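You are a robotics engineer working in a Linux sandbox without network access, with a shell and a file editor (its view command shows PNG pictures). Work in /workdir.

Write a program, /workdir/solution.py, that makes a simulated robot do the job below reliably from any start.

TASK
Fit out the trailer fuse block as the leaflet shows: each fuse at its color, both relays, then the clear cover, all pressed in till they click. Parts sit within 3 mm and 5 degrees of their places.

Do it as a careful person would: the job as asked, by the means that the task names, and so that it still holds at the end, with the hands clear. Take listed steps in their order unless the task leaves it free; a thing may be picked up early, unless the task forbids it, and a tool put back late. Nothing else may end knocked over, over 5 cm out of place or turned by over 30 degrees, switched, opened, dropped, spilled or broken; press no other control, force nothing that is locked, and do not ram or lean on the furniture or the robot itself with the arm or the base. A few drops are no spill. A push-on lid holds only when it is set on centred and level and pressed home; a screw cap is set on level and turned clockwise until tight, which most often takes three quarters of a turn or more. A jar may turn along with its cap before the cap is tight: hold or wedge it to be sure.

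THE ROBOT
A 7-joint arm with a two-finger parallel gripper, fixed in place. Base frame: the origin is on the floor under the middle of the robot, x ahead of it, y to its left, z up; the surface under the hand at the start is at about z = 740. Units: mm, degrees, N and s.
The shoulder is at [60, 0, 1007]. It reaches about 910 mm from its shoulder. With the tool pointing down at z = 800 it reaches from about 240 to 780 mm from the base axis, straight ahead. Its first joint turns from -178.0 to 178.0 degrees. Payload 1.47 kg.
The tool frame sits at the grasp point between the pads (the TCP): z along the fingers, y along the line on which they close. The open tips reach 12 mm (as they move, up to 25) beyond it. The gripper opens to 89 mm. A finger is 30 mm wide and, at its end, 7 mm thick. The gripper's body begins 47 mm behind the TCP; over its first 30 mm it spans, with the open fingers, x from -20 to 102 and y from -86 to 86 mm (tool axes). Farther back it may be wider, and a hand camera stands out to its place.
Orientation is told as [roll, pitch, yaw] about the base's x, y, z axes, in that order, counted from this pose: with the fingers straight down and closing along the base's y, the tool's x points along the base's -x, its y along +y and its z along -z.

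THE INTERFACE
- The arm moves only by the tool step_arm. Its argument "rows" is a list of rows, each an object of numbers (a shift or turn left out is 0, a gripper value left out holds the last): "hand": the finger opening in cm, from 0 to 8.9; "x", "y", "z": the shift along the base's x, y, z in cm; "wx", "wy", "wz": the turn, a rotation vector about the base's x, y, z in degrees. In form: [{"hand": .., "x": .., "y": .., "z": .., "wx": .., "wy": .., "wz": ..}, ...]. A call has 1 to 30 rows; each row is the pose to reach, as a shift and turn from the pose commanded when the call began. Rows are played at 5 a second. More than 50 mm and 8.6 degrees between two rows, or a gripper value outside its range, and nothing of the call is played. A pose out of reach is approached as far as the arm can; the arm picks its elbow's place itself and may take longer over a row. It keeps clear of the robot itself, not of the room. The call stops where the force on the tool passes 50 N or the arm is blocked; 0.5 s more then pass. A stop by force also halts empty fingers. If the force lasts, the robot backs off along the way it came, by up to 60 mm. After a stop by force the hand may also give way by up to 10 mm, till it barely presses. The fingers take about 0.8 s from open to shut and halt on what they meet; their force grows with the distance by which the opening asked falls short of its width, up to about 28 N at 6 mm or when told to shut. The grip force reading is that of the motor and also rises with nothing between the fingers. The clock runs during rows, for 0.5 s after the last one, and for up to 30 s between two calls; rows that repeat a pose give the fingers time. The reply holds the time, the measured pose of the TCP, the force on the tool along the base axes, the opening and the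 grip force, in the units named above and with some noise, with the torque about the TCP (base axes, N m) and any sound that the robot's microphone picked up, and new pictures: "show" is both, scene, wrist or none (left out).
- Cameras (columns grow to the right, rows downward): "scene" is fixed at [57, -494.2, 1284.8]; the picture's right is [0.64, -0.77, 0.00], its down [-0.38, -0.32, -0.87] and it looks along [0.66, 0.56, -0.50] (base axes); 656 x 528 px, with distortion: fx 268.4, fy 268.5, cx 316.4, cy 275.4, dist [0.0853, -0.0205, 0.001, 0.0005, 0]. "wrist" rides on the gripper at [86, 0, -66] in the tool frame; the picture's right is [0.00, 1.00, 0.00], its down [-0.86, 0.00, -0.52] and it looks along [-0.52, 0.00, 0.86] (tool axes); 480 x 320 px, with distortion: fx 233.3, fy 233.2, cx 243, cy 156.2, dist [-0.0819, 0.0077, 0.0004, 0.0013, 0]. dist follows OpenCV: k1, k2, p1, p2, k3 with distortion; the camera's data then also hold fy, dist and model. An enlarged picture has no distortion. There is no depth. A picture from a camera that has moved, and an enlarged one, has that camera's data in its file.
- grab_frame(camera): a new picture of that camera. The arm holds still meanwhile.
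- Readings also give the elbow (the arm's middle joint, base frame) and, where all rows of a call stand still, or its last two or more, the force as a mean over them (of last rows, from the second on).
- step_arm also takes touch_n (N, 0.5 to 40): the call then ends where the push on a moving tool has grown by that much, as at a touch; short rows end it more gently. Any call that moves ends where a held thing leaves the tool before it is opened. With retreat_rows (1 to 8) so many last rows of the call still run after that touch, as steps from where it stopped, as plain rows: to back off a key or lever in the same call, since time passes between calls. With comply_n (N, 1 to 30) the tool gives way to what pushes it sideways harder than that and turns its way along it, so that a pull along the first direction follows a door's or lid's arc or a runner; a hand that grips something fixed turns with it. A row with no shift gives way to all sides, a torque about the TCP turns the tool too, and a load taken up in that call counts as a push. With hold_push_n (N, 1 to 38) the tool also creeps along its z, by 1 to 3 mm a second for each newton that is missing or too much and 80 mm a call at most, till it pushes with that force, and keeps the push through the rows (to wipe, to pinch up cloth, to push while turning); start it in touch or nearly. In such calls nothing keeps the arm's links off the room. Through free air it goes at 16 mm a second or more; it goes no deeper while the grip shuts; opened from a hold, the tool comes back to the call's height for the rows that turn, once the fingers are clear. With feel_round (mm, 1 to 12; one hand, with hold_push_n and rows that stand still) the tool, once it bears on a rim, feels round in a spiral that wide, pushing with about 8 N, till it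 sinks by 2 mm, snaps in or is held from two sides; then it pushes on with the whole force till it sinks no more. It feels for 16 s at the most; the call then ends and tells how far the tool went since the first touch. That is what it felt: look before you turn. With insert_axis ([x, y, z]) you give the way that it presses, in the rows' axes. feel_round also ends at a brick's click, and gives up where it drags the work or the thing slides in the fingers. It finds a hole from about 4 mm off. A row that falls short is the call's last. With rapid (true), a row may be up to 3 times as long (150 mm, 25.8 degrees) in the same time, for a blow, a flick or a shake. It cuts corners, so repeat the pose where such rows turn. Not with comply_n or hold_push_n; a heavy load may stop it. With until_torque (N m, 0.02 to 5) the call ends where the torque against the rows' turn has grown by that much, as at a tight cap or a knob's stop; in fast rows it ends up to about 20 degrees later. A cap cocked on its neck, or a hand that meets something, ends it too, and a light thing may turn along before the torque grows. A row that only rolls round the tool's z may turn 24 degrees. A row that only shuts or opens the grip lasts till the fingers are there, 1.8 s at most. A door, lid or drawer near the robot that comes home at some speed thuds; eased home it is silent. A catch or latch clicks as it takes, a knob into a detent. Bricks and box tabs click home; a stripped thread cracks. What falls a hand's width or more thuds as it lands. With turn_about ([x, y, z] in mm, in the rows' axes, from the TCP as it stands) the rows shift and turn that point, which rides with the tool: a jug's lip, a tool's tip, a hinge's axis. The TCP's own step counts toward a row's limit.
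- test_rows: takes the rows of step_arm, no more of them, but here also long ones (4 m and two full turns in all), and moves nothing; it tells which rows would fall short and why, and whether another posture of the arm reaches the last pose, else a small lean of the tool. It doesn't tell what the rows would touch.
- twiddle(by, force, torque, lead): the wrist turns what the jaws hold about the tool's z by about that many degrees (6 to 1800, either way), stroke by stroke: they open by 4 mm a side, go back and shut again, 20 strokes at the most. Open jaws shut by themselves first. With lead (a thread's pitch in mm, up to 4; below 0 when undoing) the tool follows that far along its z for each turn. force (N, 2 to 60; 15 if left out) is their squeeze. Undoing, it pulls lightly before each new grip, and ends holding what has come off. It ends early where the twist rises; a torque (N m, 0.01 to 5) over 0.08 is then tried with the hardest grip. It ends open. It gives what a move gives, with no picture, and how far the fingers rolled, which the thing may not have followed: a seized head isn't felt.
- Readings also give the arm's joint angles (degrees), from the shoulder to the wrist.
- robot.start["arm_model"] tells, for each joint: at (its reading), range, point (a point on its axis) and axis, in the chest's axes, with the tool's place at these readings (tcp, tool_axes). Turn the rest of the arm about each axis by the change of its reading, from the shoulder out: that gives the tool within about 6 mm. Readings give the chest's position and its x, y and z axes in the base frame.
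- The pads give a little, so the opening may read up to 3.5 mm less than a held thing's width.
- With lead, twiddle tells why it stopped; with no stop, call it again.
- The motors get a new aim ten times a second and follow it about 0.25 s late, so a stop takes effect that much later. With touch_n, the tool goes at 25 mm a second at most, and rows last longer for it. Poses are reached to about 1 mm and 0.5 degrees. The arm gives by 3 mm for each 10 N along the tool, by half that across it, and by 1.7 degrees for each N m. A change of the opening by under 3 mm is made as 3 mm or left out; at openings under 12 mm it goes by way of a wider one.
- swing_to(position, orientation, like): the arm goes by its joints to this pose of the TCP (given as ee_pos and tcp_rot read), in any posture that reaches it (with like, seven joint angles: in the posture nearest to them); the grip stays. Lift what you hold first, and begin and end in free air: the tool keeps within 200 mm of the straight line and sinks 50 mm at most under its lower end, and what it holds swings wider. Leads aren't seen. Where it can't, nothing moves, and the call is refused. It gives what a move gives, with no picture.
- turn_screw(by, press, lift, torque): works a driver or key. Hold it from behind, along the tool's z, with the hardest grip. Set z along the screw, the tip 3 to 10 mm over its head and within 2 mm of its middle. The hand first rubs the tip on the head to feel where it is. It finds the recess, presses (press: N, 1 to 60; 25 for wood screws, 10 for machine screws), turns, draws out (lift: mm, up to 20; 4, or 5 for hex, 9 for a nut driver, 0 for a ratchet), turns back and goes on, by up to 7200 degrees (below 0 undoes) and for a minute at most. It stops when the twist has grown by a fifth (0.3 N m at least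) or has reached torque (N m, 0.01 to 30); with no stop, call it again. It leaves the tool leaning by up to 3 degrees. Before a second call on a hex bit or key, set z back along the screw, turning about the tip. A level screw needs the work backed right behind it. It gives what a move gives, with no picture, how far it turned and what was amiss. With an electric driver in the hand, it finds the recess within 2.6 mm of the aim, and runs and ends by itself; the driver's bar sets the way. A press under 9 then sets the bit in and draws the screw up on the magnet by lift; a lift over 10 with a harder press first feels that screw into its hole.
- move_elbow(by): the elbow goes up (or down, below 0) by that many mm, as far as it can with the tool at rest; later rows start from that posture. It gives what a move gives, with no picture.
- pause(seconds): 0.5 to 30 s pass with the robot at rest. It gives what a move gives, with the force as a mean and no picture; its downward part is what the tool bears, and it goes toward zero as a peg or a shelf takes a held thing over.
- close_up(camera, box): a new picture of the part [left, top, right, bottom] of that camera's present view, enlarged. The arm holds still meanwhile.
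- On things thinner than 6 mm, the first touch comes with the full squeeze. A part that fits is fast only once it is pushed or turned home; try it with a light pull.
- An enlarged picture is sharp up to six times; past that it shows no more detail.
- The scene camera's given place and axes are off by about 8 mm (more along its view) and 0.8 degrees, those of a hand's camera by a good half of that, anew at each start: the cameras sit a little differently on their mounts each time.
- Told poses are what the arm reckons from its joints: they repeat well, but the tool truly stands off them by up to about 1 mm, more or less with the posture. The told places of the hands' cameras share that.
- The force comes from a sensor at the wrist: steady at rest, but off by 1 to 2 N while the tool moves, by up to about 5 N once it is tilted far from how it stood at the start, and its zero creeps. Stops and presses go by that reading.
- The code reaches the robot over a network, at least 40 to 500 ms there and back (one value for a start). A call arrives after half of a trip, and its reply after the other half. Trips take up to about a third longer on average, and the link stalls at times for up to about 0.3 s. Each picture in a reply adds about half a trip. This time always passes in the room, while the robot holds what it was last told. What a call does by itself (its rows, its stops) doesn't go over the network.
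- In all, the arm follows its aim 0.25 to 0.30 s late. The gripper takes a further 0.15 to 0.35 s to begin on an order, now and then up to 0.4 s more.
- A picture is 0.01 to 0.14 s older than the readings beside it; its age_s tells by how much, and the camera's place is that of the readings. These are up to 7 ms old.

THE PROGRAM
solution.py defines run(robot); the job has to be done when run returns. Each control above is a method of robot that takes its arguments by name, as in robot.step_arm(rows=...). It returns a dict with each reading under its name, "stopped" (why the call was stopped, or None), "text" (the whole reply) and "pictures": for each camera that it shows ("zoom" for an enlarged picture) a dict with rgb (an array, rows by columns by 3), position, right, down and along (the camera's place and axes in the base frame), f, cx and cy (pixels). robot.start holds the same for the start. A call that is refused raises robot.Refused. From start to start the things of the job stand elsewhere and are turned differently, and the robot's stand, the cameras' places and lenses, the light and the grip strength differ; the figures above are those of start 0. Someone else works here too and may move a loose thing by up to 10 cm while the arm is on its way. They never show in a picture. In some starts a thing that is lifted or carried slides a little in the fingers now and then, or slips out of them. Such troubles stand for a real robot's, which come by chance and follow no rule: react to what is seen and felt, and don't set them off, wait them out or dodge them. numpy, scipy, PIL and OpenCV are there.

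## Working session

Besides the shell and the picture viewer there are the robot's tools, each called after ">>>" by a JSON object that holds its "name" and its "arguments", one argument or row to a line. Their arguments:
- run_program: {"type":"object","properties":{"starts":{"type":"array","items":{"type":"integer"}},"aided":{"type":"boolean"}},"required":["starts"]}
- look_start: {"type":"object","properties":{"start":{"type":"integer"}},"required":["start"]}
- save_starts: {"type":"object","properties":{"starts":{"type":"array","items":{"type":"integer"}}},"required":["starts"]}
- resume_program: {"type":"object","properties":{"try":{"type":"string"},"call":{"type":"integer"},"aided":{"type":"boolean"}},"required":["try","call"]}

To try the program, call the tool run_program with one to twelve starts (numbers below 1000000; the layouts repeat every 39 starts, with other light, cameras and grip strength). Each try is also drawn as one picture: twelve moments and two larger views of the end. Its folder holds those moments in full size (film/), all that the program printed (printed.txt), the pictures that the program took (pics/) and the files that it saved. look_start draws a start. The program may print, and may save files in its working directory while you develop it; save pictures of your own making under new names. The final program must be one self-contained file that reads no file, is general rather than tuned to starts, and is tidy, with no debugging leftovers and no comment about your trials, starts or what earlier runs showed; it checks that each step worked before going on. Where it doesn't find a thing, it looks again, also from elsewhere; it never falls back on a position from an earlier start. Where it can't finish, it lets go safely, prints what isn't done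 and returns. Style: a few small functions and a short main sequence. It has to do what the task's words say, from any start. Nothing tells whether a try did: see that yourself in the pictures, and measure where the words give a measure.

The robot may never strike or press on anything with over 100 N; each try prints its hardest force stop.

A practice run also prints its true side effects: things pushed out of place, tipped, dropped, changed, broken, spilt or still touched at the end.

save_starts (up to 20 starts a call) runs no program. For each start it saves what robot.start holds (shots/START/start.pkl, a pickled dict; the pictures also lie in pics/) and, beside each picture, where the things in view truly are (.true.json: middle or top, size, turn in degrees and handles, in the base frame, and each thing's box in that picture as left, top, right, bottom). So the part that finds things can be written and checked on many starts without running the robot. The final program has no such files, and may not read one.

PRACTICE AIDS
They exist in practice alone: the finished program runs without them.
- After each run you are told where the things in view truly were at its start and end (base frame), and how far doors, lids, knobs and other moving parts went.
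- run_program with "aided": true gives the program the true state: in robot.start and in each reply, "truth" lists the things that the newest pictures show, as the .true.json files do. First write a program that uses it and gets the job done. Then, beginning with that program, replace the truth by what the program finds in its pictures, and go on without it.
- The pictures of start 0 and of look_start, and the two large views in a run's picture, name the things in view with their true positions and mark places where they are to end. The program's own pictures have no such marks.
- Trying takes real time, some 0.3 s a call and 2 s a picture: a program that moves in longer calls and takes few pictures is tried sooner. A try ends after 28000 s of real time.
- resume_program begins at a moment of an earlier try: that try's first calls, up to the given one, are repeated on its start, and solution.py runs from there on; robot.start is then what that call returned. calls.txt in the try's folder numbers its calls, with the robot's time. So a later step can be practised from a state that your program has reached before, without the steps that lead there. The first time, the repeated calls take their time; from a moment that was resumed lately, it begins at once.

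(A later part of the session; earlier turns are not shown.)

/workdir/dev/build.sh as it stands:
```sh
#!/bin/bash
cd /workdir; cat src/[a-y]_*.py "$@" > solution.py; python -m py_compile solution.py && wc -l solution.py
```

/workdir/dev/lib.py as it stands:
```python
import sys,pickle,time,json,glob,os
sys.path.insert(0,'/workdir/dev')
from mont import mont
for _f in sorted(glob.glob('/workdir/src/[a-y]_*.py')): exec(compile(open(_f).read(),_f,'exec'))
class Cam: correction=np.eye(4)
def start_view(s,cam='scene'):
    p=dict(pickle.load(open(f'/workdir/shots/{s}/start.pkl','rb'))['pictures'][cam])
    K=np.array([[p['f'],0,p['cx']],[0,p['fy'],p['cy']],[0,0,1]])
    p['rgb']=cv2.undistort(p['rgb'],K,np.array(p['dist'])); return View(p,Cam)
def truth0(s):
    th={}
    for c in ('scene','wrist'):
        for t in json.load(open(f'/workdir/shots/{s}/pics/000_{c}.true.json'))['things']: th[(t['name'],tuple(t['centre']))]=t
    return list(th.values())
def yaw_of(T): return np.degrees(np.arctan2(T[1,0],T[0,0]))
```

```bash
cd /workdir && grep -v "swing" runs/050_start75/log.txt | cut -c1-210 | grep -v "^    \. [0-9]* step_  " | head -70
```

```text
    . 7 step_ {'touch_n': 6} 978.1 [580.3, -224.3, 843.2] [0.1, -0.1, 179.9] F [-1.0, 0.0, 2.3] w 0.0 [-23, 26, 0, 103, 0, 51, -23] 
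    . 8 step_ {'touch_n': 3} 979.4 [580.3, -224.3, 843.2] [0.0, -0.1, 179.9] F [-0.7, -0.1, 1.6] w 0.0 [-23, 26, 0, 103, 0, 51, -23] ['stopped in row 3: the force on the tool changed by as much as was asked; th
touch_down P([580.3, -224.1, 832.7] r[180, 0, 0]) 5 3 -> 10.50 [pic 0 call 8 cpu 0.0]
    . 9 step_ {'hold_push_n': 16, 'comply_n': 1.5, 'insert_axis': [0, 0, -1]} 982.2 [581.4, -224.2, 843.1] [0.3, 0.0, 179.9] F [-2.5, 0.2, 15.9] w 0.0 [-23, 26, 0, 103, 0, 51, -23] 
    . 10 step_ {'hold_push_n': 5, 'comply_n': 1.5, 'insert_axis': [0, 0, -1]} 985.0 [579.0, -223.2, 843.1] [0.1, -0.2, 179.9] F [-0.1, -0.1, 5.0] w 0.0 [-23, 26, 0, 103, 0, 51, -23] 
press_home !! it did not click home
SNAP relay 2 time 987.6
fit_part -> (P([577.3, -219.7, 805.4] r[-3, 3, -180]), 0.77) [pic 4 call 25 cpu 3.0]
inspect relay 2 [580.3, -224.1, 794.9] 1 -> P([577.3, -219.7, 805.4] r[-3, 3, -180]) [pic 4 call 25 cpu 3.7]
plan_transfer -> T(grasp [0.0, 0.0, -7.9] z[0.0, 0.0, -1.0] w30 o42 goal P([580.3, -224.1, 799.9] r[0, 0, -180]) q[-24, 25, 1, 99, 1, 59, -114] q[-24, 24, 0, 102, 0, 55, -113]) [pic 4 call 25 cpu 5.7]
check_place relay 2 P([577.3, -219.7, 805.4] r[-3, 3, -180]) -> P([577.3, -219.7, 805.4] r[-3, 3, -180]) [pic 5 call 32 cpu 0.2]
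    . 34 step_ {'touch_n': 6} 1027.2 [578.3, -220.5, 832.5] [-1.9, 2.0, -89.9] F [-0.6, -0.1, 0.5] w 42.0 [-24, 28, 1, 101, 1, 53, -114] 
    . 35 step_ {'touch_n': 3} 1029.6 [578.6, -220.4, 822.4] [-1.9, 2.0, -90.0] F [-0.6, -0.1, 0.5] w 42.0 [-24, 29, 1, 102, 1, 52, -114] 
touch_down P([577.9, -220.3, 822.5] r[-125, -125, 0]) 0 3 -> -0.12 [pic 5 call 35 cpu 0.0]
pick_up -> P([0.0, 0.0, 17.3] r[-127, 127, 0]) [pic 5 call 36 cpu 0.7]
    . 37 step_ {'touch_n': 30} 1034.9 [578.1, -220.3, 877.9] [-1.9, 2.0, -90.0] F [-0.4, -0.3, -0.2] w 30.0 [-25, 24, 1, 99, 1, 59, -114] 
    . 43 step_ {'touch_n': 7} 1043.6 [580.6, -224.4, 844.1] [0.1, 0.2, -90.2] F [-1.0, -0.3, 0.8] w 30.0 [-24, 26, 1, 103, 0, 51, -113] ['stopped in row 9: the force on the tool changed by as much as was asked;
touch_down P([580.3, -224.1, 817.2] r[127, 127, 0]) 0 4 -> 26.89 [pic 5 call 43 cpu 0.0]
    . 46 step_ {'touch_n': 7} 1047.5 [581.0, -221.1, 843.8] [0.1, 0.1, -90.2] F [-0.7, -0.1, 0.0] w 30.0 [-24, 26, 1, 103, -1, 51, -112] ['stopped in row 4: the force on the tool changed by as much as was asked
touch_down P([580.3, -221.1, 817.2] r[127, 127, 0]) 0 4 -> 26.59 [pic 5 call 46 cpu 0.0]
    . 49 step_ {'touch_n': 7} 1051.5 [580.8, -227.4, 843.5] [0.0, 0.2, -90.2] F [-1.0, -0.2, 0.7] w 30.0 [-25, 26, 1, 103, -1, 51, -113] ['stopped in row 4: the force on the tool changed by as much as was asked
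touch_down P([580.3, -227.1, 817.2] r[127, 127, 0]) 0 4 -> 26.29 [pic 5 call 49 cpu 0.0]
    . 52 step_ {'touch_n': 7} 1055.4 [581.1, -218.6, 843.6] [0.1, 0.1, -90.2] F [-0.6, -0.1, 0.7] w 30.0 [-24, 26, 2, 104, -1, 51, -112] ['stopped in row 4: the force on the tool changed by as much as was asked
touch_down P([580.3, -218.1, 817.2] r[127, 127, 0]) 0 4 -> 26.39 [pic 5 call 52 cpu 0.0]
    . 55 step_ {'touch_n': 7} 1059.4 [580.7, -229.8, 843.3] [0.1, 0.2, -90.2] F [-0.7, -0.1, 0.4] w 30.0 [-25, 27, 2, 102, -1, 51, -113] ['stopped in row 4: the force on the tool changed by as much as was asked
touch_down P([580.3, -230.1, 817.2] r[127, 127, 0]) 0 4 -> 26.09 [pic 5 call 55 cpu 0.0]
insert !! it does not go in
    . 64 step_ {'touch_n': 6} 1072.7 [451.5, -79.9, 803.2] [-2.0, 2.2, -69.8] F [-1.0, -0.3, 1.3] w 30.0 [-21, 6, 10, 140, 0, 37, -122] ['stopped in row 9: the force on the tool changed by as much as was asked;
touch_down P([450.8, -79.7, 782.4] r[-102, -145, 1]) 10 3 -> 20.81 [pic 5 call 64 cpu 0.0]
put_down relay 2 P([577.3, -219.7, 805.4] r[-3, 3, -180]) P([0.0, 0.0, 17.3] r[-127, 127, 0]) -> 20.81 [pic 5 call 64 cpu 0.6]
fit_part -> (P([460.0, -111.8, 752.0] r[89, 15, 15]), 0.48) [pic 9 call 79 cpu 3.0]
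inspect relay 2 [450.7, -79.5, 765.0] 1 -> P([460.0, -111.8, 752.0] r[89, 15, 15]) [pic 9 call 79 cpu 3.6]
plan_transfer -> T(grasp [-0.0, -2.7, 1.1] z[-0.0, -0.83, -0.56] w30 o42 goal P([580.3, -224.1, 799.9] r[0, 0, -180]) q[-24, 22, -6, 114, 25, 73, 28] q[-43, 60, 3, 53, 38, 107, -133]) [pic 9 call 79 cpu 1.4]
check_place relay 2 P([460.0, -111.8, 752.0] r[89, 15, 15]) -> P([460.5, -111.7, 752.0] r[89, 16, 16]) [pic 10 call 83 cpu 0.2]
    . 85 step_ {'touch_n': 6} 1111.9 [466.1, -126.1, 779.8] [-0.3, -34.0, 110.5] F [0.8, -0.8, 0.3] w 42.7 [-24, 28, -5, 114, 26, 68, 25] 
    . 86 step_ {'touch_n': 3} 1114.8 [465.9, -126.6, 768.2] [-0.2, -34.0, 110.5] F [1.1, -0.7, 0.4] w 42.7 [-24, 29, -5, 114, 26, 67, 24] ['stopped in row 10: the force on the tool changed by as much as was ask
touch_down P([465.7, -125.8, 770.0] r[-128, 89, 39]) 4.57 3 -> -1.82 [pic 10 call 86 cpu 0.0]
pick_up -> P([-2.8, 0.0, 23.5] r[-94, 93, -50]) [pic 10 call 88 cpu 0.2]
    . 89 step_ {'touch_n': 30} 1121.2 [465.6, -125.9, 825.0] [-0.3, -34.0, 110.5] F [1.3, -0.7, -0.6] w 30.5 [-23, 22, -6, 113, 25, 73, 27] 
    . 97 step_ {'touch_n': 7} 1135.1 [580.3, -241.4, 824.9] [-0.1, 55.8, -89.7] F [1.7, -1.8, -0.2] w 30.0 [-43, 63, 3, 53, 37, 104, -136] 
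    . 98 step_ {'touch_n': 4} 1137.0 [580.7, -242.1, 820.2] [-0.1, 55.8, -89.8] F [1.7, -1.8, 0.1] w 30.0 [-43, 64, 3, 53, 37, 103, -136] ['stopped in row 6: the force on the tool changed by as much as was aske
touch_down P([580.4, -242.0, 815.3] r[-93, -94, -49]) 0 4 -> 4.87 [pic 10 call 98 cpu 0.0]
    . 99 step_ {'hold_push_n': 10, 'comply_n': 1.5, 'insert_axis': [0, 0, -1]} 1139.8 [581.3, -242.9, 815.6] [-0.3, 57.1, -90.1] F [1.6, -1.9, 8.3] w 30.0 [-43, 66, 4, 50, 38, 104, -135] 
    . 100 step_ {'hold_push_n': 16, 'comply_n': 1.5, 'insert_axis': [0, 0, -1]} 1142.6 [581.4, -243.1, 814.7] [0.1, 57.2, -89.8] F [-0.1, -2.1, 15.5] w 30.0 [-44, 66, 4, 50, 38, 104, -136] 
    . 101 step_ {'hold_push_n': 1.5, 'comply_n': 1.5, 'insert_axis': [0, 0, -1]} 1145.4 [581.1, -241.8, 815.3] [0.5, 55.7, -89.4] F [0.9, -1.0, 1.0] w 30.0 [-43, 64, 3, 54, 37, 102, -136] 
insert relay 2 T(grasp [-0.0, -2.7, 1.1] z[-0.0, -0.83, -0.56] w30 o42 goal P([580.3, -224.1, 799.9] r[0, 0, -180]) q[-24, 22, -6, 114, 25, 73, 28] q[-43, 60, 3, 53, 38, 107, -133]) P([580.4, -242.0, 815.3] r[-
    . 110 step_ {'touch_n': 6} 1162.0 [580.7, -224.1, 842.6] [0.1, 0.0, -179.9] F [-0.5, -0.4, 0.4] w 0.0 [-22, 26, -1, 103, 1, 51, -24] 
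    . 111 step_ {'touch_n': 3} 1164.1 [580.8, -223.7, 837.3] [0.1, 0.0, -179.9] F [-0.8, -0.5, 0.9] w 0.0 [-22, 27, -1, 103, 1, 50, -24] ['stopped in row 7: the force on the tool changed by as much as was asked
touch_down P([580.3, -224.1, 832.7] r[180, 0, 0]) 5 3 -> 4.60 [pic 10 call 111 cpu 0.0]
    . 112 step_ {'hold_push_n': 16, 'comply_n': 1.5, 'insert_axis': [0, 0, -1]} 1166.9 [581.0, -223.8, 837.1] [0.2, 0.2, -179.9] F [-1.9, 0.4, 16.6] w 0.0 [-22, 27, -2, 104, 1, 50, -24] 
    . 113 step_ {'hold_push_n': 22, 'comply_n': 1.5, 'insert_axis': [0, 0, -1]} 1169.7 [580.3, -224.0, 836.6] [0.1, 0.5, -180.0] F [-3.5, 0.1, 23.3] w 0.0 [-22, 27, -1, 104, 1, 49, -24] 
    . 114 step_ {'hold_push_n': 28, 'comply_n': 1.5, 'insert_axis': [0, 0, -1]} 1172.5 [579.6, -223.8, 836.1] [0.3, 1.1, -180.0] F [-2.1, -0.2, 27.1] w 0.0 [-22, 26, -1, 105, 1, 48, -24] 
    . 115 step_ {'hold_push_n': 34, 'comply_n': 1.5, 'insert_axis': [0, 0, -1]} 1175.3 [579.7, -223.8, 832.2] [0.3, 0.4, -180.0] F [-1.3, 0.0, 34.1] w 0.0 [-22, 27, -2, 104, 1, 48, -24] ['heard: snap']
    . 116 step_ {'hold_push_n': 5, 'comply_n': 1.5, 'insert_axis': [0, 0, -1]} 1178.1 [576.8, -222.5, 832.3] [-0.1, -0.2, -180.0] F [2.0, -1.2, 4.5] w 0.0 [-22, 27, -2, 104, 1, 49, -24] 
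press_home relay 2 -> None [pic 10 call 117 cpu 0.5]
install relay 2 -> True [pic 10 call 117 cpu 17.6]
```

```bash
cd /workdir; cat dev/tail_drop.py; cat dev/drops.py; dev/build.sh dev/tail_debug.py dev/tail_drop.py
```

```text
# stress test: lets go of the load in mid-carry now and then
_rng=np.random.default_rng(); _drops={}
_swing=Arm.swing
def _dswing(s,pose,posture):
    ok=_swing(s,pose,posture)
    name=len(_STATE['bench'].fitted)
    if len(s.load) and s.opening>5 and _drops.get(name,0)<(2 if name==7 else 1) and _rng.random()<(0.35 if name==7 else 0.12):
        _drops[name]=_drops.get(name,0)+1; _say('DROP',name,_fmt(carry(inverse(_STATE['bench'].block),s.pose[:3,3])))
        s.grip(min(89,s.opening+14)); s.grip(0)
    return ok
Arm.swing=_dswing
import sys,re,ast; sys.path.insert(0,'/workdir/dev')
from rl import *
for run in sys.argv[1:]:
    r=RunData(run); L=open(f'/workdir/runs/{run}/log.txt').read().split('\n'); why=None; n=0
    for l in L:
        if l.startswith('DROP'): why=l; n=0
        elif 'left the tool' in l and l.startswith('    .') and not why:
            p=ast.literal_eval(re.search(r' (\[[^\]]*\]) \[[^\]]*\] F',l).group(1)); why='SLIP %s call %s'%(carry(inverse(r.block),p).round().tolist(),l.split()[1]); n=0
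        elif why and l.startswith('inspect'):
            m=re.search(r'-> P\((\[[^\]]*\]) r(\[[^\]]*\])',l); n+=1
            if m:
                P=shift(ast.literal_eval(m.group(1)))@turn(np.array(ast.literal_eval(m.group(2)),float))
                print(run,why,'=>',l.split('[')[0][8:],carry(inverse(r.block),P[:3,3]).round().tolist(),'up',P[2,:3].round(1).tolist(),'looks',n,re.search(r'pic \d+',l).group(0)); why=None
        elif why and l.startswith('install'): print(run,why,'=> LOST'); why=None
1534 solution.py
```

>>> {"name": "run_program", "arguments": {
  "starts": [106,83,84,87,92,94,97,109],
  "aided": true
}}

```text
start 106: the program ran to its end; ended at 2144 s after 1268 calls; force stops 2, the hardest at 50 N; side effects: none; picture: runs/051_start106/film.png
truly, at the start (base frame, mm): red fuse middle [637.0, 101.0, 744.0], turned 61.0 degrees; yellow fuse middle [471.0, 148.0, 744.0], turned 24.0 degrees; green fuse middle [633.0, 1.0, 744.0], turned 107.0 degrees; orange fuse middle [399.0, -37.0, 744.0], turned -10.0 degrees; blue fuse middle [458.0, -52.0, 744.0], turned -137.0 degrees; relay middle [390.0, -370.0, 752.0], turned 23.0 degrees; relay middle [568.0, -662.0, 752.0], turned -40.0 degrees; fuse block cover middle [670.0, -586.0, 765.0], turned -74.0 degrees; purple fuse middle [540.0, 18.0, 765.0], turned -90.0 degrees; fuse holder middle [540.0, 0.0, 750.0], turned -90.0 degrees
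truly, at the end (base frame, mm): red fuse middle [531.0, -270.0, 785.0], turned -90.0 degrees; yellow fuse middle [530.0, -246.0, 785.0], turned -90.0 degrees; green fuse middle [530.0, -198.0, 786.0], turned -90.0 degrees; orange fuse middle [530.0, -294.0, 785.0], turned -90.0 degrees; blue fuse middle [530.0, -222.0, 786.0], turned -90.0 degrees; relay middle [530.0, -375.0, 789.0], turned 90.0 degrees; relay middle [531.0, -332.0, 789.0], turned -90.0 degrees; fuse block cover middle [530.0, -290.0, 790.0], turned 90.0 degrees; purple fuse middle [540.0, 18.0, 765.0], turned -90.0 degrees; fuse holder middle [540.0, 0.0, 750.0], turned -90.0 degrees; leaflet middle [807.0, -222.0, 873.0], turned -98.0 degrees; relay holder middle [505.0, -530.0, 750.0], turned -90.0 degrees
green fuse: the fingers stand 0 mm apart
blue fuse: the fingers stand 0 mm apart
yellow fuse: the fingers stand 0 mm apart
yellow fuse: the fingers stand 0 mm apart
red fuse: the fingers stand 0 mm apart
orange fuse: the fingers stand 0 mm apart
cover: the fingers stand 0 mm apart
cover: the fingers stand 0 mm apart
The fuse block is fitted out.

start 83: the program ran to its end; ended at 1833 s after 1039 calls; force stops 1, the hardest at 50 N; side effects: none; picture: runs/051_start83/film.png
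truly, at the start (base frame, mm): red fuse middle [421.0, 288.0, 744.0], turned 155.0 degrees; yellow fuse middle [769.0, 306.0, 744.0], turned -97.0 degrees; green fuse middle [520.0, 197.0, 744.0], turned 77.0 degrees; orange fuse middle [537.0, 118.0, 744.0], turned -11.0 degrees; blue fuse middle [646.0, 152.0, 744.0], turned 180.0 degrees; relay middle [647.0, -221.0, 752.0], turned -176.0 degrees; relay middle [541.0, -375.0, 752.0], turned -10.0 degrees; fuse block cover middle [788.0, -347.0, 765.0], turned 67.0 degrees
truly, at the end (base frame, mm): red fuse middle [580.0, -20.0, 785.0], turned -90.0 degrees; yellow fuse middle [580.0, 4.0, 785.0], turned -90.0 degrees; green fuse middle [580.0, 52.0, 786.0], turned -90.0 degrees; orange fuse middle [580.0, -44.0, 786.0], turned 90.0 degrees; blue fuse middle [581.0, 28.0, 785.0], turned 90.0 degrees; relay middle [580.0, -82.0, 789.0], turned -90.0 degrees; relay middle [580.0, -125.0, 789.0], turned -90.0 degrees; fuse block cover middle [580.0, -40.0, 790.0], turned -90.0 degrees; leaflet middle [786.0, 18.0, 873.0], turned -90.0 degrees; relay holder middle [555.0, -280.0, 750.0], turned -90.0 degrees; purple fuse middle [590.0, 268.0, 765.0], turned -90.0 degrees; fuse holder middle [590.0, 250.0, 750.0], turned -90.0 degrees
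green fuse: stopped in row 12: the held thing left the tool; the commanded pose is now the measured one
green fuse: the fingers stand 0 mm apart
blue fuse: the fingers stand 0 mm apart
blue fuse: the held thing left the tool; the commanded pose is now the measured one
orange fuse: the fingers stand 0 mm apart
relay 2: the fingers stand 0 mm apart
cover: the fingers stand 0 mm apart
cover: the fingers stand 0 mm apart
The fuse block is fitted out.

start 84: the program ran to its end; ended at 1336 s after 780 calls; force stops 3, the hardest at 51 N; side effects: none; picture: runs/051_start84/film.png
truly, at the start (base frame, mm): red fuse middle [270.0, 449.0, 744.0], turned 75.0 degrees; yellow fuse middle [184.0, 593.0, 744.0], turned -6.0 degrees; green fuse middle [301.0, 392.0, 744.0], turned -40.0 degrees; orange fuse middle [362.0, 330.0, 744.0], turned -115.0 degrees; blue fuse middle [372.0, 518.0, 744.0], turned -20.0 degrees; relay middle [568.0, 243.0, 752.0], turned -124.0 degrees; relay middle [533.0, 127.0, 752.0], turned 179.0 degrees; fuse block cover middle [865.0, 200.0, 765.0], turned -52.0 degrees; purple fuse middle [369.0, 606.0, 765.0], turned -45.0 degrees; fuse holder middle [382.0, 594.0, 750.0], turned -45.0 degrees
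truly, at the end (base frame, mm): red fuse middle [566.0, 396.0, 785.0], turned -45.0 degrees; yellow fuse middle [549.0, 413.0, 786.0], turned -45.0 degrees; green fuse middle [515.0, 447.0, 786.0], turned 135.0 degrees; orange fuse middle [583.0, 379.0, 786.0], turned -45.0 degrees; blue fuse middle [532.0, 430.0, 786.0], turned -45.0 degrees; relay middle [640.0, 321.0, 798.0], turned 135.0 degrees; relay middle [610.0, 352.0, 789.0], turned 135.0 degrees; fuse block cover middle [865.0, 200.0, 765.0], turned -52.0 degrees; relay holder middle [732.0, 194.0, 750.0], turned -45.0 degrees; purple fuse middle [369.0, 606.0, 765.0], turned -45.0 degrees; fuse holder middle [382.0, 594.0, 750.0], turned -45.0 degrees; leaflet middle [824.0, 576.0, 873.0], turned -59.0 degrees
green fuse: the fingers stand 0 mm apart
yellow fuse: the fingers stand 0 mm apart
red fuse: the fingers stand 0 mm apart
relay 2: the fingers stand 0 mm apart
relay 2: it is out of reach
relay 2: it is out of reach
relay 2: it is out of reach
relay 2: it is out of reach
relay 2: it is out of reach
relay 2: it is out of reach
relay 2: it is out of reach
relay 2: it is out of reach
relay 2: it is out of reach
relay 2: it is out of reach
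Not done: relay 2, cover

start 87: the program ran to its end; ended at 1870 s after 1111 calls; force stops 0; side effects: none; picture: runs/051_start87/film.png
truly, at the start (base frame, mm): red fuse middle [541.0, 435.0, 744.0], turned -137.0 degrees; yellow fuse middle [607.0, 273.0, 744.0], turned -19.0 degrees; green fuse middle [467.0, 279.0, 744.0], turned -9.0 degrees; orange fuse middle [665.0, 205.0, 744.0], turned 72.0 degrees; blue fuse middle [661.0, 131.0, 744.0], turned 155.0 degrees; relay middle [678.0, -243.0, 752.0], turned -129.0 degrees; relay middle [552.0, -412.0, 752.0], turned -134.0 degrees; fuse block cover middle [739.0, -394.0, 765.0], turned -129.0 degrees; relay holder middle [555.0, -280.0, 750.0], turned -90.0 degrees; fuse holder middle [517.0, 238.0, 750.0], turned -118.0 degrees; purple fuse middle [525.0, 254.0, 765.0], turned -118.0 degrees
truly, at the end (base frame, mm): red fuse middle [580.0, -20.0, 785.0], turned 90.0 degrees; yellow fuse middle [580.0, 4.0, 785.0], turned -90.0 degrees; green fuse middle [581.0, 52.0, 786.0], turned -90.0 degrees; orange fuse middle [581.0, -44.0, 786.0], turned -90.0 degrees; blue fuse middle [581.0, 28.0, 786.0], turned 90.0 degrees; relay middle [580.0, -125.0, 789.0], turned 90.0 degrees; relay middle [581.0, -82.0, 789.0], turned -90.0 degrees; fuse block cover middle [580.0, -40.0, 790.0], turned 90.0 degrees; relay holder middle [555.0, -280.0, 750.0], turned -90.0 degrees; purple fuse middle [525.0, 254.0, 765.0], turned -118.0 degrees; fuse holder middle [517.0, 238.0, 750.0], turned -118.0 degrees; leaflet middle [902.0, -20.0, 873.0], turned -106.0 degrees
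blue fuse: the fingers stand 0 mm apart
yellow fuse: the fingers stand 0 mm apart
red fuse: the fingers stand 0 mm apart
orange fuse: the fingers stand 0 mm apart
relay 1: the fingers stand 0 mm apart
relay 1: it is out of reach
relay 2: the fingers stand 0 mm apart
relay 2: it is out of reach
cover: the fingers stand 0 mm apart
cover: the fingers stand 0 mm apart
The fuse block is fitted out.

start 92: the program ran to its end; ended at 1579 s after 910 calls; force stops 0; side effects: none; picture: runs/051_start92/film.png
truly, at the start (base frame, mm): red fuse middle [484.0, 307.0, 744.0], turned 10.0 degrees; yellow fuse middle [542.0, 276.0, 744.0], turned -62.0 degrees; green fuse middle [343.0, 102.0, 744.0], turned 45.0 degrees; orange fuse middle [604.0, 52.0, 744.0], turned -174.0 degrees; blue fuse middle [386.0, -15.0, 744.0], turned 34.0 degrees; relay middle [437.0, -300.0, 752.0], turned -156.0 degrees; relay middle [409.0, -395.0, 752.0], turned 29.0 degrees; fuse block cover middle [801.0, -427.0, 765.0], turned 179.0 degrees; purple fuse middle [540.0, 168.0, 765.0], turned -90.0 degrees; fuse holder middle [540.0, 150.0, 750.0], turned -90.0 degrees
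truly, at the end (base frame, mm): red fuse middle [530.0, -120.0, 785.0], turned -90.0 degrees; yellow fuse middle [530.0, -96.0, 786.0], turned -90.0 degrees; green fuse middle [530.0, -48.0, 786.0], turned -90.0 degrees; orange fuse middle [530.0, -144.0, 786.0], turned -90.0 degrees; blue fuse middle [530.0, -72.0, 785.0], turned -90.0 degrees; relay middle [408.0, -62.0, 752.0], turned -11.0 degrees; relay middle [409.0, -395.0, 752.0], turned 29.0 degrees; fuse block cover middle [801.0, -427.0, 765.0], turned 179.0 degrees; relay holder middle [505.0, -380.0, 750.0], turned -90.0 degrees; leaflet middle [805.0, -93.0, 873.0], turned -106.0 degrees; purple fuse middle [540.0, 168.0, 765.0], turned -90.0 degrees; fuse holder middle [540.0, 150.0, 750.0], turned -90.0 degrees
green fuse: the fingers stand 0 mm apart
blue fuse: the fingers stand 0 mm apart
red fuse: the fingers stand 0 mm apart
red fuse: it is no longer where it was
relay 1: the fingers stand 0 mm apart
relay 1: it is no longer where it was
relay 1: it is out of reach
relay 1: it is no longer where it was
relay 1: it is no longer where it was
relay 1: it is no longer where it was
relay 1: it is no longer where it was
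relay 1: it is no longer where it was
relay 1: it is no longer where it was
relay 1: it is no longer where it was
relay 1: it is no longer where it was
relay 1: it is no longer where it was
Not done: relay 1, relay 2, cover

start 94: the program ran to its end; ended at 1777 s after 1068 calls; force stops 1, the hardest at 50 N; side effects: none; picture: runs/051_start94/film.png
truly, at the start (base frame, mm): red fuse middle [419.0, 548.0, 744.0], turned -78.0 degrees; yellow fuse middle [504.0, 484.0, 744.0], turned -80.0 degrees; green fuse middle [441.0, 307.0, 744.0], turned -2.0 degrees; orange fuse middle [592.0, 332.0, 765.0], turned -113.0 degrees; blue fuse middle [535.0, 355.0, 744.0], turned 139.0 degrees; relay middle [390.0, -23.0, 752.0], turned -151.0 degrees; relay middle [512.0, -200.0, 752.0], turned 127.0 degrees; fuse block cover middle [649.0, -166.0, 765.0], turned 120.0 degrees; relay holder middle [431.0, -94.0, 750.0], turned -92.0 degrees
truly, at the end (base frame, mm): red fuse middle [531.0, 130.0, 786.0], turned 90.0 degrees; yellow fuse middle [530.0, 154.0, 786.0], turned 90.0 degrees; green fuse middle [531.0, 202.0, 786.0], turned 90.0 degrees; orange fuse middle [530.0, 106.0, 786.0], turned -90.0 degrees; blue fuse middle [530.0, 178.0, 786.0], turned -90.0 degrees; relay middle [530.0, 25.0, 789.0], turned 90.0 degrees; relay middle [530.0, 68.0, 789.0], turned -90.0 degrees; fuse block cover middle [530.0, 110.0, 790.0], turned -90.0 degrees; relay holder middle [431.0, -94.0, 750.0], turned -92.0 degrees; fuse holder middle [612.0, 379.0, 750.0], turned -113.0 degrees; purple fuse middle [619.0, 396.0, 765.0], turned -113.0 degrees; leaflet middle [861.0, 83.0, 873.0], turned -88.0 degrees
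green fuse: the fingers stand 0 mm apart
yellow fuse: the fingers stand 0 mm apart
yellow fuse: the held thing left the tool; the commanded pose is now the measured one
red fuse: the fingers stand 0 mm apart
red fuse: the held thing left the tool; the commanded pose is now the measured one
red fuse: the held thing left the tool; the commanded pose is now the measured one
relay 2: the held thing left the tool; the commanded pose is now the measured one
cover: the fingers stand 0 mm apart
cover: the fingers stand 0 mm apart
The fuse block is fitted out.

start 97: the program ran to its end; ended at 1774 s after 886 calls; force stops 2, the hardest at 50 N; side effects: none; picture: runs/051_start97/film.png
truly, at the start (base frame, mm): red fuse middle [109.0, 646.0, 744.0], turned -148.0 degrees; yellow fuse middle [171.0, 579.0, 744.0], turned -156.0 degrees; green fuse middle [216.0, 542.0, 744.0], turned 164.0 degrees; orange fuse middle [289.0, 573.0, 744.0], turned 93.0 degrees; blue fuse middle [306.0, 457.0, 744.0], turned 50.0 degrees; relay middle [405.0, 332.0, 752.0], turned -26.0 degrees; relay middle [562.0, 213.0, 752.0], turned -16.0 degrees; fuse block cover middle [801.0, 285.0, 765.0], turned -32.0 degrees; purple fuse middle [299.0, 677.0, 765.0], turned -45.0 degrees; fuse holder middle [311.0, 665.0, 750.0], turned -45.0 degrees
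truly, at the end (base frame, mm): red fuse middle [495.0, 467.0, 785.0], turned -45.0 degrees; yellow fuse middle [478.0, 484.0, 785.0], turned -45.0 degrees; green fuse middle [444.0, 518.0, 785.0], turned 135.0 degrees; orange fuse middle [512.0, 450.0, 785.0], turned -45.0 degrees; blue fuse middle [461.0, 501.0, 786.0], turned -45.0 degrees; relay middle [569.0, 392.0, 789.0], turned -45.0 degrees; relay middle [539.0, 423.0, 789.0], turned -45.0 degrees; fuse block cover middle [714.0, 455.0, 765.0], turned -41.0 degrees; relay holder middle [661.0, 265.0, 750.0], turned -45.0 degrees; purple fuse middle [299.0, 677.0, 765.0], turned -45.0 degrees; fuse holder middle [311.0, 665.0, 750.0], turned -45.0 degrees; leaflet middle [788.0, 570.0, 873.0], turned -39.0 degrees
yellow fuse: the fingers stand 0 mm apart
red fuse: stopped in row 11: the held thing left the tool; the commanded pose is now the measured one
red fuse: the fingers stand 0 mm apart
cover: the fingers stand 0 mm apart
Not done: cover

start 109: the program ran to its end; ended at 1771 s after 989 calls; force stops 1, the hardest at 50 N; side effects: none; picture: runs/051_start109/film.png
truly, at the start (base frame, mm): red fuse middle [639.0, 329.0, 744.0], turned 102.0 degrees; yellow fuse middle [469.0, 365.0, 744.0], turned -171.0 degrees; green fuse middle [645.0, 162.0, 744.0], turned -103.0 degrees; orange fuse middle [540.0, 248.0, 765.0], turned -90.0 degrees; blue fuse middle [350.0, 93.0, 744.0], turned -119.0 degrees; relay middle [365.0, -196.0, 768.0], turned -71.0 degrees; relay middle [551.0, -367.0, 752.0], turned -39.0 degrees; fuse block cover middle [653.0, -283.0, 765.0], turned 74.0 degrees; relay holder middle [373.0, -221.0, 750.0], turned -71.0 degrees
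truly, at the end (base frame, mm): red fuse middle [530.0, 30.0, 785.0], turned -90.0 degrees; yellow fuse middle [530.0, 54.0, 785.0], turned 90.0 degrees; green fuse middle [530.0, 102.0, 785.0], turned -90.0 degrees; orange fuse middle [530.0, 6.0, 785.0], turned -90.0 degrees; blue fuse middle [530.0, 78.0, 785.0], turned -90.0 degrees; relay middle [530.0, -75.0, 789.0], turned -90.0 degrees; relay middle [530.0, -32.0, 789.0], turned 90.0 degrees; fuse block cover middle [530.0, 10.0, 790.0], turned 90.0 degrees; relay holder middle [373.0, -221.0, 750.0], turned -71.0 degrees; leaflet middle [808.0, 94.0, 873.0], turned -96.0 degrees; purple fuse middle [540.0, 318.0, 765.0], turned -90.0 degrees; fuse holder middle [540.0, 300.0, 750.0], turned -90.0 degrees
green fuse: the fingers stand 0 mm apart
blue fuse: the fingers stand 0 mm apart
yellow fuse: the held thing left the tool; the commanded pose is now the measured one
yellow fuse: the fingers stand 0 mm apart
orange fuse: the fingers stand 0 mm apart
relay 1: the fingers stand 0 mm apart
cover: the fingers stand 0 mm apart
cover: the fingers stand 0 mm apart
The fuse block is fitted out.
```

```bash
cd /workdir; for s in 84 92 97; do echo "=== $s"; grep -v "^    \." runs/051_start$s/log.txt | awk '/^DROP/{buf=""} {buf=buf"\n"$0} END{print buf}' | cut -c1-190 | head -24; done; cat dev/rl.py
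```

```text
=== 84

DROP 6 [-0.1, -72.3, 132.6]
fit_part -> (P([629.4, 346.1, 755.4] r[6, -10, -46]), 0.42) [pic 94 call 624 cpu 3.0]
inspect relay 2 [640.1, 320.5, 765.0] 1 -> P([629.4, 346.1, 755.4] r[6, -10, -46]) [pic 94 call 624 cpu 3.7]
plan_transfer -> None [pic 94 call 624 cpu 4.4]
plan_transfer -> T(grasp [0.0, 2.6, -5.2] z[0.0, -0.41, -0.91] w30 o42 goal P([640.0, 320.3, 799.9] r[0, 0, -135]) q[75, 31, -2, 117, -54, 82, 151] q[22, 58, -5, 45, 26, 88, 61]) [pic 94 cal
plan_transfer -> None [pic 94 call 624 cpu 0.4]
plan_transfer -> T(grasp [0.0, 2.6, -5.2] z[0.0, -0.41, -0.91] w30 o42 goal P([640.0, 320.3, 799.9] r[0, 0, -135]) q[72, 29, -3, 120, -57, 80, 152] q[22, 58, -5, 45, 26, 88, 61]) [pic 94 cal
plan_transfer -> None [pic 94 call 624 cpu 0.4]
plan_transfer -> T(grasp [-0.0, 2.6, -5.2] z[-0.0, -0.41, -0.91] w30 o42 goal P([640.0, 320.3, 799.9] r[0, 0, 45]) q[-21, 40, 40, 117, 34, 70, -139] q[34, 40, 5, 78, -31, 62, -83]) [pic 94 c
plan_transfer -> None [pic 94 call 624 cpu 0.4]
plan_transfer -> T(grasp [-0.0, 2.6, -5.2] z[-0.0, -0.41, -0.91] w30 o42 goal P([640.0, 320.3, 799.9] r[0, 0, 45]) q[-19, 38, 41, 121, 37, 67, -140] q[34, 40, 5, 78, -31, 62, -83]) [pic 94 c
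plan_transfer -> None [pic 94 call 624 cpu 0.4]
plan_lay_out relay 2 P([629.4, 346.1, 755.4] r[6, -10, -46]) -> None [pic 94 call 624 cpu 7.6]
plan_slide -> None [pic 94 call 624 cpu 0.8]
slide_out !! it is out of reach
fit_part -> (P([629.5, 345.8, 754.1] r[-7, -10, 135]), 0.41) [pic 99 call 642 cpu 3.0]
inspect relay 2 [629.4, 346.1, 755.4] 1 -> P([629.5, 345.8, 754.1] r[-7, -10, 135]) [pic 99 call 642 cpu 3.9]
plan_transfer -> None [pic 99 call 642 cpu 4.4]
plan_transfer -> T(grasp [0.0, 2.6, -5.2] z[0.0, -0.41, -0.91] w30 o42 goal P([640.0, 320.3, 799.9] r[0, 0, -135]) q[69, 28, -3, 123, -60, 78, 152] q[22, 58, -5, 45, 26, 88, 61]) [pic 99 cal
plan_transfer -> None [pic 99 call 642 cpu 0.4]
plan_transfer -> T(grasp [-0.0, 2.6, -5.2] z[-0.0, -0.41, -0.91] w30 o42 goal P([640.0, 320.3, 799.9] r[0, 0, 45]) q[-23, 43, 37, 109, 29, 77, -138] q[34, 40, 5, 78, -31, 62, -83]) [pic 99 c
plan_transfer -> None [pic 99 call 642 cpu 0.4]
plan_transfer -> T(grasp [-0.0, 2.6, -5.2] z[-0.0, -0.41, -0.91] w30 o42 goal P([640.0, 320.3, 799.9] r[0, 0, 45]) q[-16, 36, 44, 126, 44, 61, -141] q[34, 40, 5, 78, -31, 62, -83]) [pic 99 c
=== 92

DROP 5 [-79.5, -106.0, 149.5]
fit_part -> (P([540.9, -183.2, 793.1] r[14, 84, 17]), 0.43) [pic 110 call 707 cpu 3.1]
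inspect relay 1 [530.6, -182.3, 765.0] 1 -> P([540.9, -183.2, 793.1] r[14, 84, 17]) [pic 110 call 707 cpu 3.8]
plan_transfer -> T(grasp [-7.5, -0.0, 3.8] z[0.89, -0.0, -0.46] w24 o36 goal P([530.2, -182.5, 799.9] r[0, 0, 0]) q[-15, 43, -15, 71, 15, 97, 143] q[-34, 0, 4, 149, 133, 38, 25]) [pic 110 ca
check_place !! it is no longer where it was
pick_up !! it is no longer where it was
fit_part -> (P([541.6, -181.7, 772.3] r[0, 90, 0]), 0.42) [pic 115 call 727 cpu 3.0]
inspect relay 1 [540.9, -183.2, 793.1] 1 -> P([541.6, -181.7, 772.3] r[0, 90, 0]) [pic 115 call 727 cpu 3.7]
plan_transfer -> None [pic 115 call 727 cpu 0.6]
plan_transfer -> T(grasp [-0.0, -5.5, 2.6] z[-0.0, -0.93, -0.37] w30 o42 goal P([530.2, -182.5, 799.9] r[0, 0, -180]) q[-59, 13, 4, 125, 13, 61, 26] q[-49, 52, 8, 74, 40, 105, -139]) [pic 11
plan_transfer -> None [pic 115 call 727 cpu 1.3]
plan_transfer -> T(grasp [-0.0, -5.5, 2.6] z[0.0, -0.93, -0.37] w30 o42 goal P([530.2, -182.5, 799.9] r[0, 0, -180]) q[25, 9, 9, 131, -24, 55, -39] q[-49, 52, 8, 74, 40, 105, -139]) [pic 115
plan_transfer -> None [pic 115 call 727 cpu 1.3]
plan_transfer -> T(grasp [0.0, -5.5, 2.6] z[0.0, -0.93, -0.37] w30 o42 goal P([530.2, -182.5, 799.9] r[0, 0, -180]) q[-46, -2, 6, 150, -44, 24, -90] q[-49, 52, 8, 74, 40, 105, -139]) [pic 11
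plan_transfer -> None [pic 115 call 727 cpu 1.3]
plan_transfer -> T(grasp [-0.0, -1.9, 0.5] z[-0.0, -0.79, -0.62] w30 o42 goal P([530.2, -182.5, 799.9] r[0, 0, -180]) q[11, -2, 1, 150, 63, 42, -131] q[-41, 40, 1, 85, 37, 94, 39]) [pic 115 
plan_transfer -> None [pic 115 call 727 cpu 1.3]
plan_lay_out relay 1 P([541.6, -181.7, 772.3] r[0, 90, 0]) -> None [pic 115 call 727 cpu 10.8]
plan_slide -> None [pic 115 call 727 cpu 0.8]
slide_out !! it is out of reach
fit_part -> (P([536.7, -171.2, 787.9] r[31, -33, -174]), 0.45) [pic 119 call 740 cpu 3.1]
inspect relay 1 [541.6, -181.7, 772.3] 1 -> P([536.7, -171.2, 787.9] r[31, -33, -174]) [pic 119 call 740 cpu 3.8]
plan_transfer -> None [pic 119 call 740 cpu 4.8]
=== 97

DROP 7 [56.7, -133.1, 172.1]
fit_cover -> (P([514.9, 451.9, 738.2] r[0, 0, 45]), 0.00) [pic 103 call 680 cpu 4.3]
inspect cover [508.8, 452.3, 765.0] 1 -> None [pic 103 call 680 cpu 4.7]
fit_cover -> (P([715.2, 455.3, 765.5] r[-164, -74, 0]), 0.64) [pic 108 call 695 cpu 4.4]
inspect cover [716.9, 337.4, 775.0] 1 -> P([715.2, 455.3, 765.5] r[-164, -74, 0]) [pic 108 call 695 cpu 5.1]
plan_transfer -> None [pic 108 call 695 cpu 0.0]
plan_transfer -> T(grasp [0.0, -0.4, -6.5] z[-0.0, -0.03, -1.0] w59 o71 goal P([509.4, 452.4, 792.0] r[0, 0, 45]) q[38, 4, 0, 135, -3, 40, -94] q[46, 38, -1, 80, -2, 62, -88]) [pic 108 call 
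plan_transfer -> None [pic 108 call 695 cpu 0.0]
plan_transfer -> T(grasp [0.0, -0.4, -6.5] z[-0.0, -0.03, -1.0] w59 o71 goal P([509.4, 452.4, 792.0] r[0, 0, 45]) q[47, 4, -1, 136, -3, 41, -86] q[46, 38, -1, 80, -2, 62, -88]) [pic 108 call
plan_transfer -> None [pic 108 call 695 cpu 0.0]
plan_transfer -> T(grasp [-0.0, 0.4, -6.5] z[-0.0, 0.03, -1.0] w59 o71 goal P([509.4, 452.4, 792.0] r[0, 0, -135]) q[43, 4, -1, 136, -3, 40, -90] q[46, 38, -1, 80, -2, 62, -88]) [pic 108 cal
plan_transfer -> None [pic 108 call 695 cpu 0.0]
plan_transfer -> T(grasp [0.0, -0.4, -6.5] z[-0.0, -0.03, -1.0] w59 o71 goal P([509.4, 452.4, 792.0] r[0, 0, 45]) q[55, 5, -1, 135, -3, 41, -79] q[46, 38, -1, 80, -2, 62, -88]) [pic 108 call
plan_transfer -> None [pic 108 call 695 cpu 0.0]
plan_transfer -> T(grasp [-0.0, 0.4, -6.5] z[-0.0, 0.03, -1.0] w59 o71 goal P([509.4, 452.4, 792.0] r[0, 0, -135]) q[51, 4, -1, 136, -3, 41, -82] q[46, 38, -1, 80, -2, 62, -88]) [pic 108 cal
plan_transfer -> None [pic 108 call 695 cpu 0.1]
plan_transfer -> T(grasp [-0.0, 0.4, -6.5] z[-0.0, 0.03, -1.0] w59 o71 goal P([509.4, 452.4, 792.0] r[0, 0, -135]) q[55, 5, -1, 135, -3, 41, -79] q[46, 38, -1, 80, -2, 62, -88]) [pic 108 cal
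plan_transfer -> None [pic 108 call 695 cpu 0.1]
plan_transfer -> T(grasp [-0.0, 0.4, -6.5] z[-0.0, 0.03, -1.0] w59 o71 goal P([509.4, 452.4, 792.0] r[0, 0, -135]) q[43, 4, -1, 136, -3, 40, -90] q[46, 38, -1, 80, -2, 62, -88]) [pic 108 cal
plan_transfer -> None [pic 108 call 695 cpu 0.1]
plan_transfer -> T(grasp [0.0, -0.4, -6.5] z[-0.0, -0.03, -1.0] w59 o71 goal P([509.4, 452.4, 792.0] r[0, 0, 45]) q[55, 5, -1, 135, -3, 41, -79] q[46, 38, -1, 80, -2, 62, -88]) [pic 108 call
plan_transfer -> None [pic 108 call 695 cpu 0.1]
plan_lay_out cover P([715.2, 455.3, 765.5] r[-164, -74, 0]) -> None [pic 108 call 695 cpu 21.4]
from lib import *
class RunData:
    def __init__(s,run):
        s.d=d=pickle.load(open(f'/workdir/runs/{run}/data.pkl','rb'))
        class C: correction=d['correction']; table_tint=d['tint']
        s.cam=C; s.block=d['block']
    def view(s,n): return View(s.d['pics'][n-1][0],s.cam)     # n = pic count after the shot
    def tool(s,n): return s.d['pics'][n-1][1]
    def truth(s,n): return s.d['pics'][n-1][2]
    def ev(s,name): return [(n,r) for k,n,r in s.d['ev'] if k==name]
def draw(v,shape,T,col=(0,0,255),im=None):
    im=v.rgb[:,:,::-1].copy() if im is None else im; w,_=shape.seen_from(carry(inverse(T),v.pose[:3,3])[None])
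    for u,k in zip(v.project(carry(T,shape.points)),w[0]):
        if k>0.1 and abs(u).max()<1e4: cv2.circle(im,(int(u[0]*8),int(u[1]*8)),16,col,-1,cv2.LINE_AA,3)
    return im
def label(im,t):
    im=np.ascontiguousarray(im); cv2.putText(im,str(t),(5,25),0,0.8,(0,0,255),2); return im
def restore(run,name):
    d=pickle.load(open('/workdir/runs/%s/snap_%s.pkl'%(run,name.replace(' ','_')),'rb'))
    class Rb: start=d['start']
    b=Bench(Arm(Rb,Room())); b.block,b.guesses,b.fitted=d['block'],d['guesses'],d['fitted']; b.room.boxes={k:Box(*v) for k,v in d['boxes'].items()}
    b.room.note(d['heights']); b.camera.correction,b.camera.table_tint=d['correction'],d['tint']
    b.arm.reply=dict(b.arm.reply)
    return b,b.parts_list([t for n,t,s in d['parts'][:5]])
```

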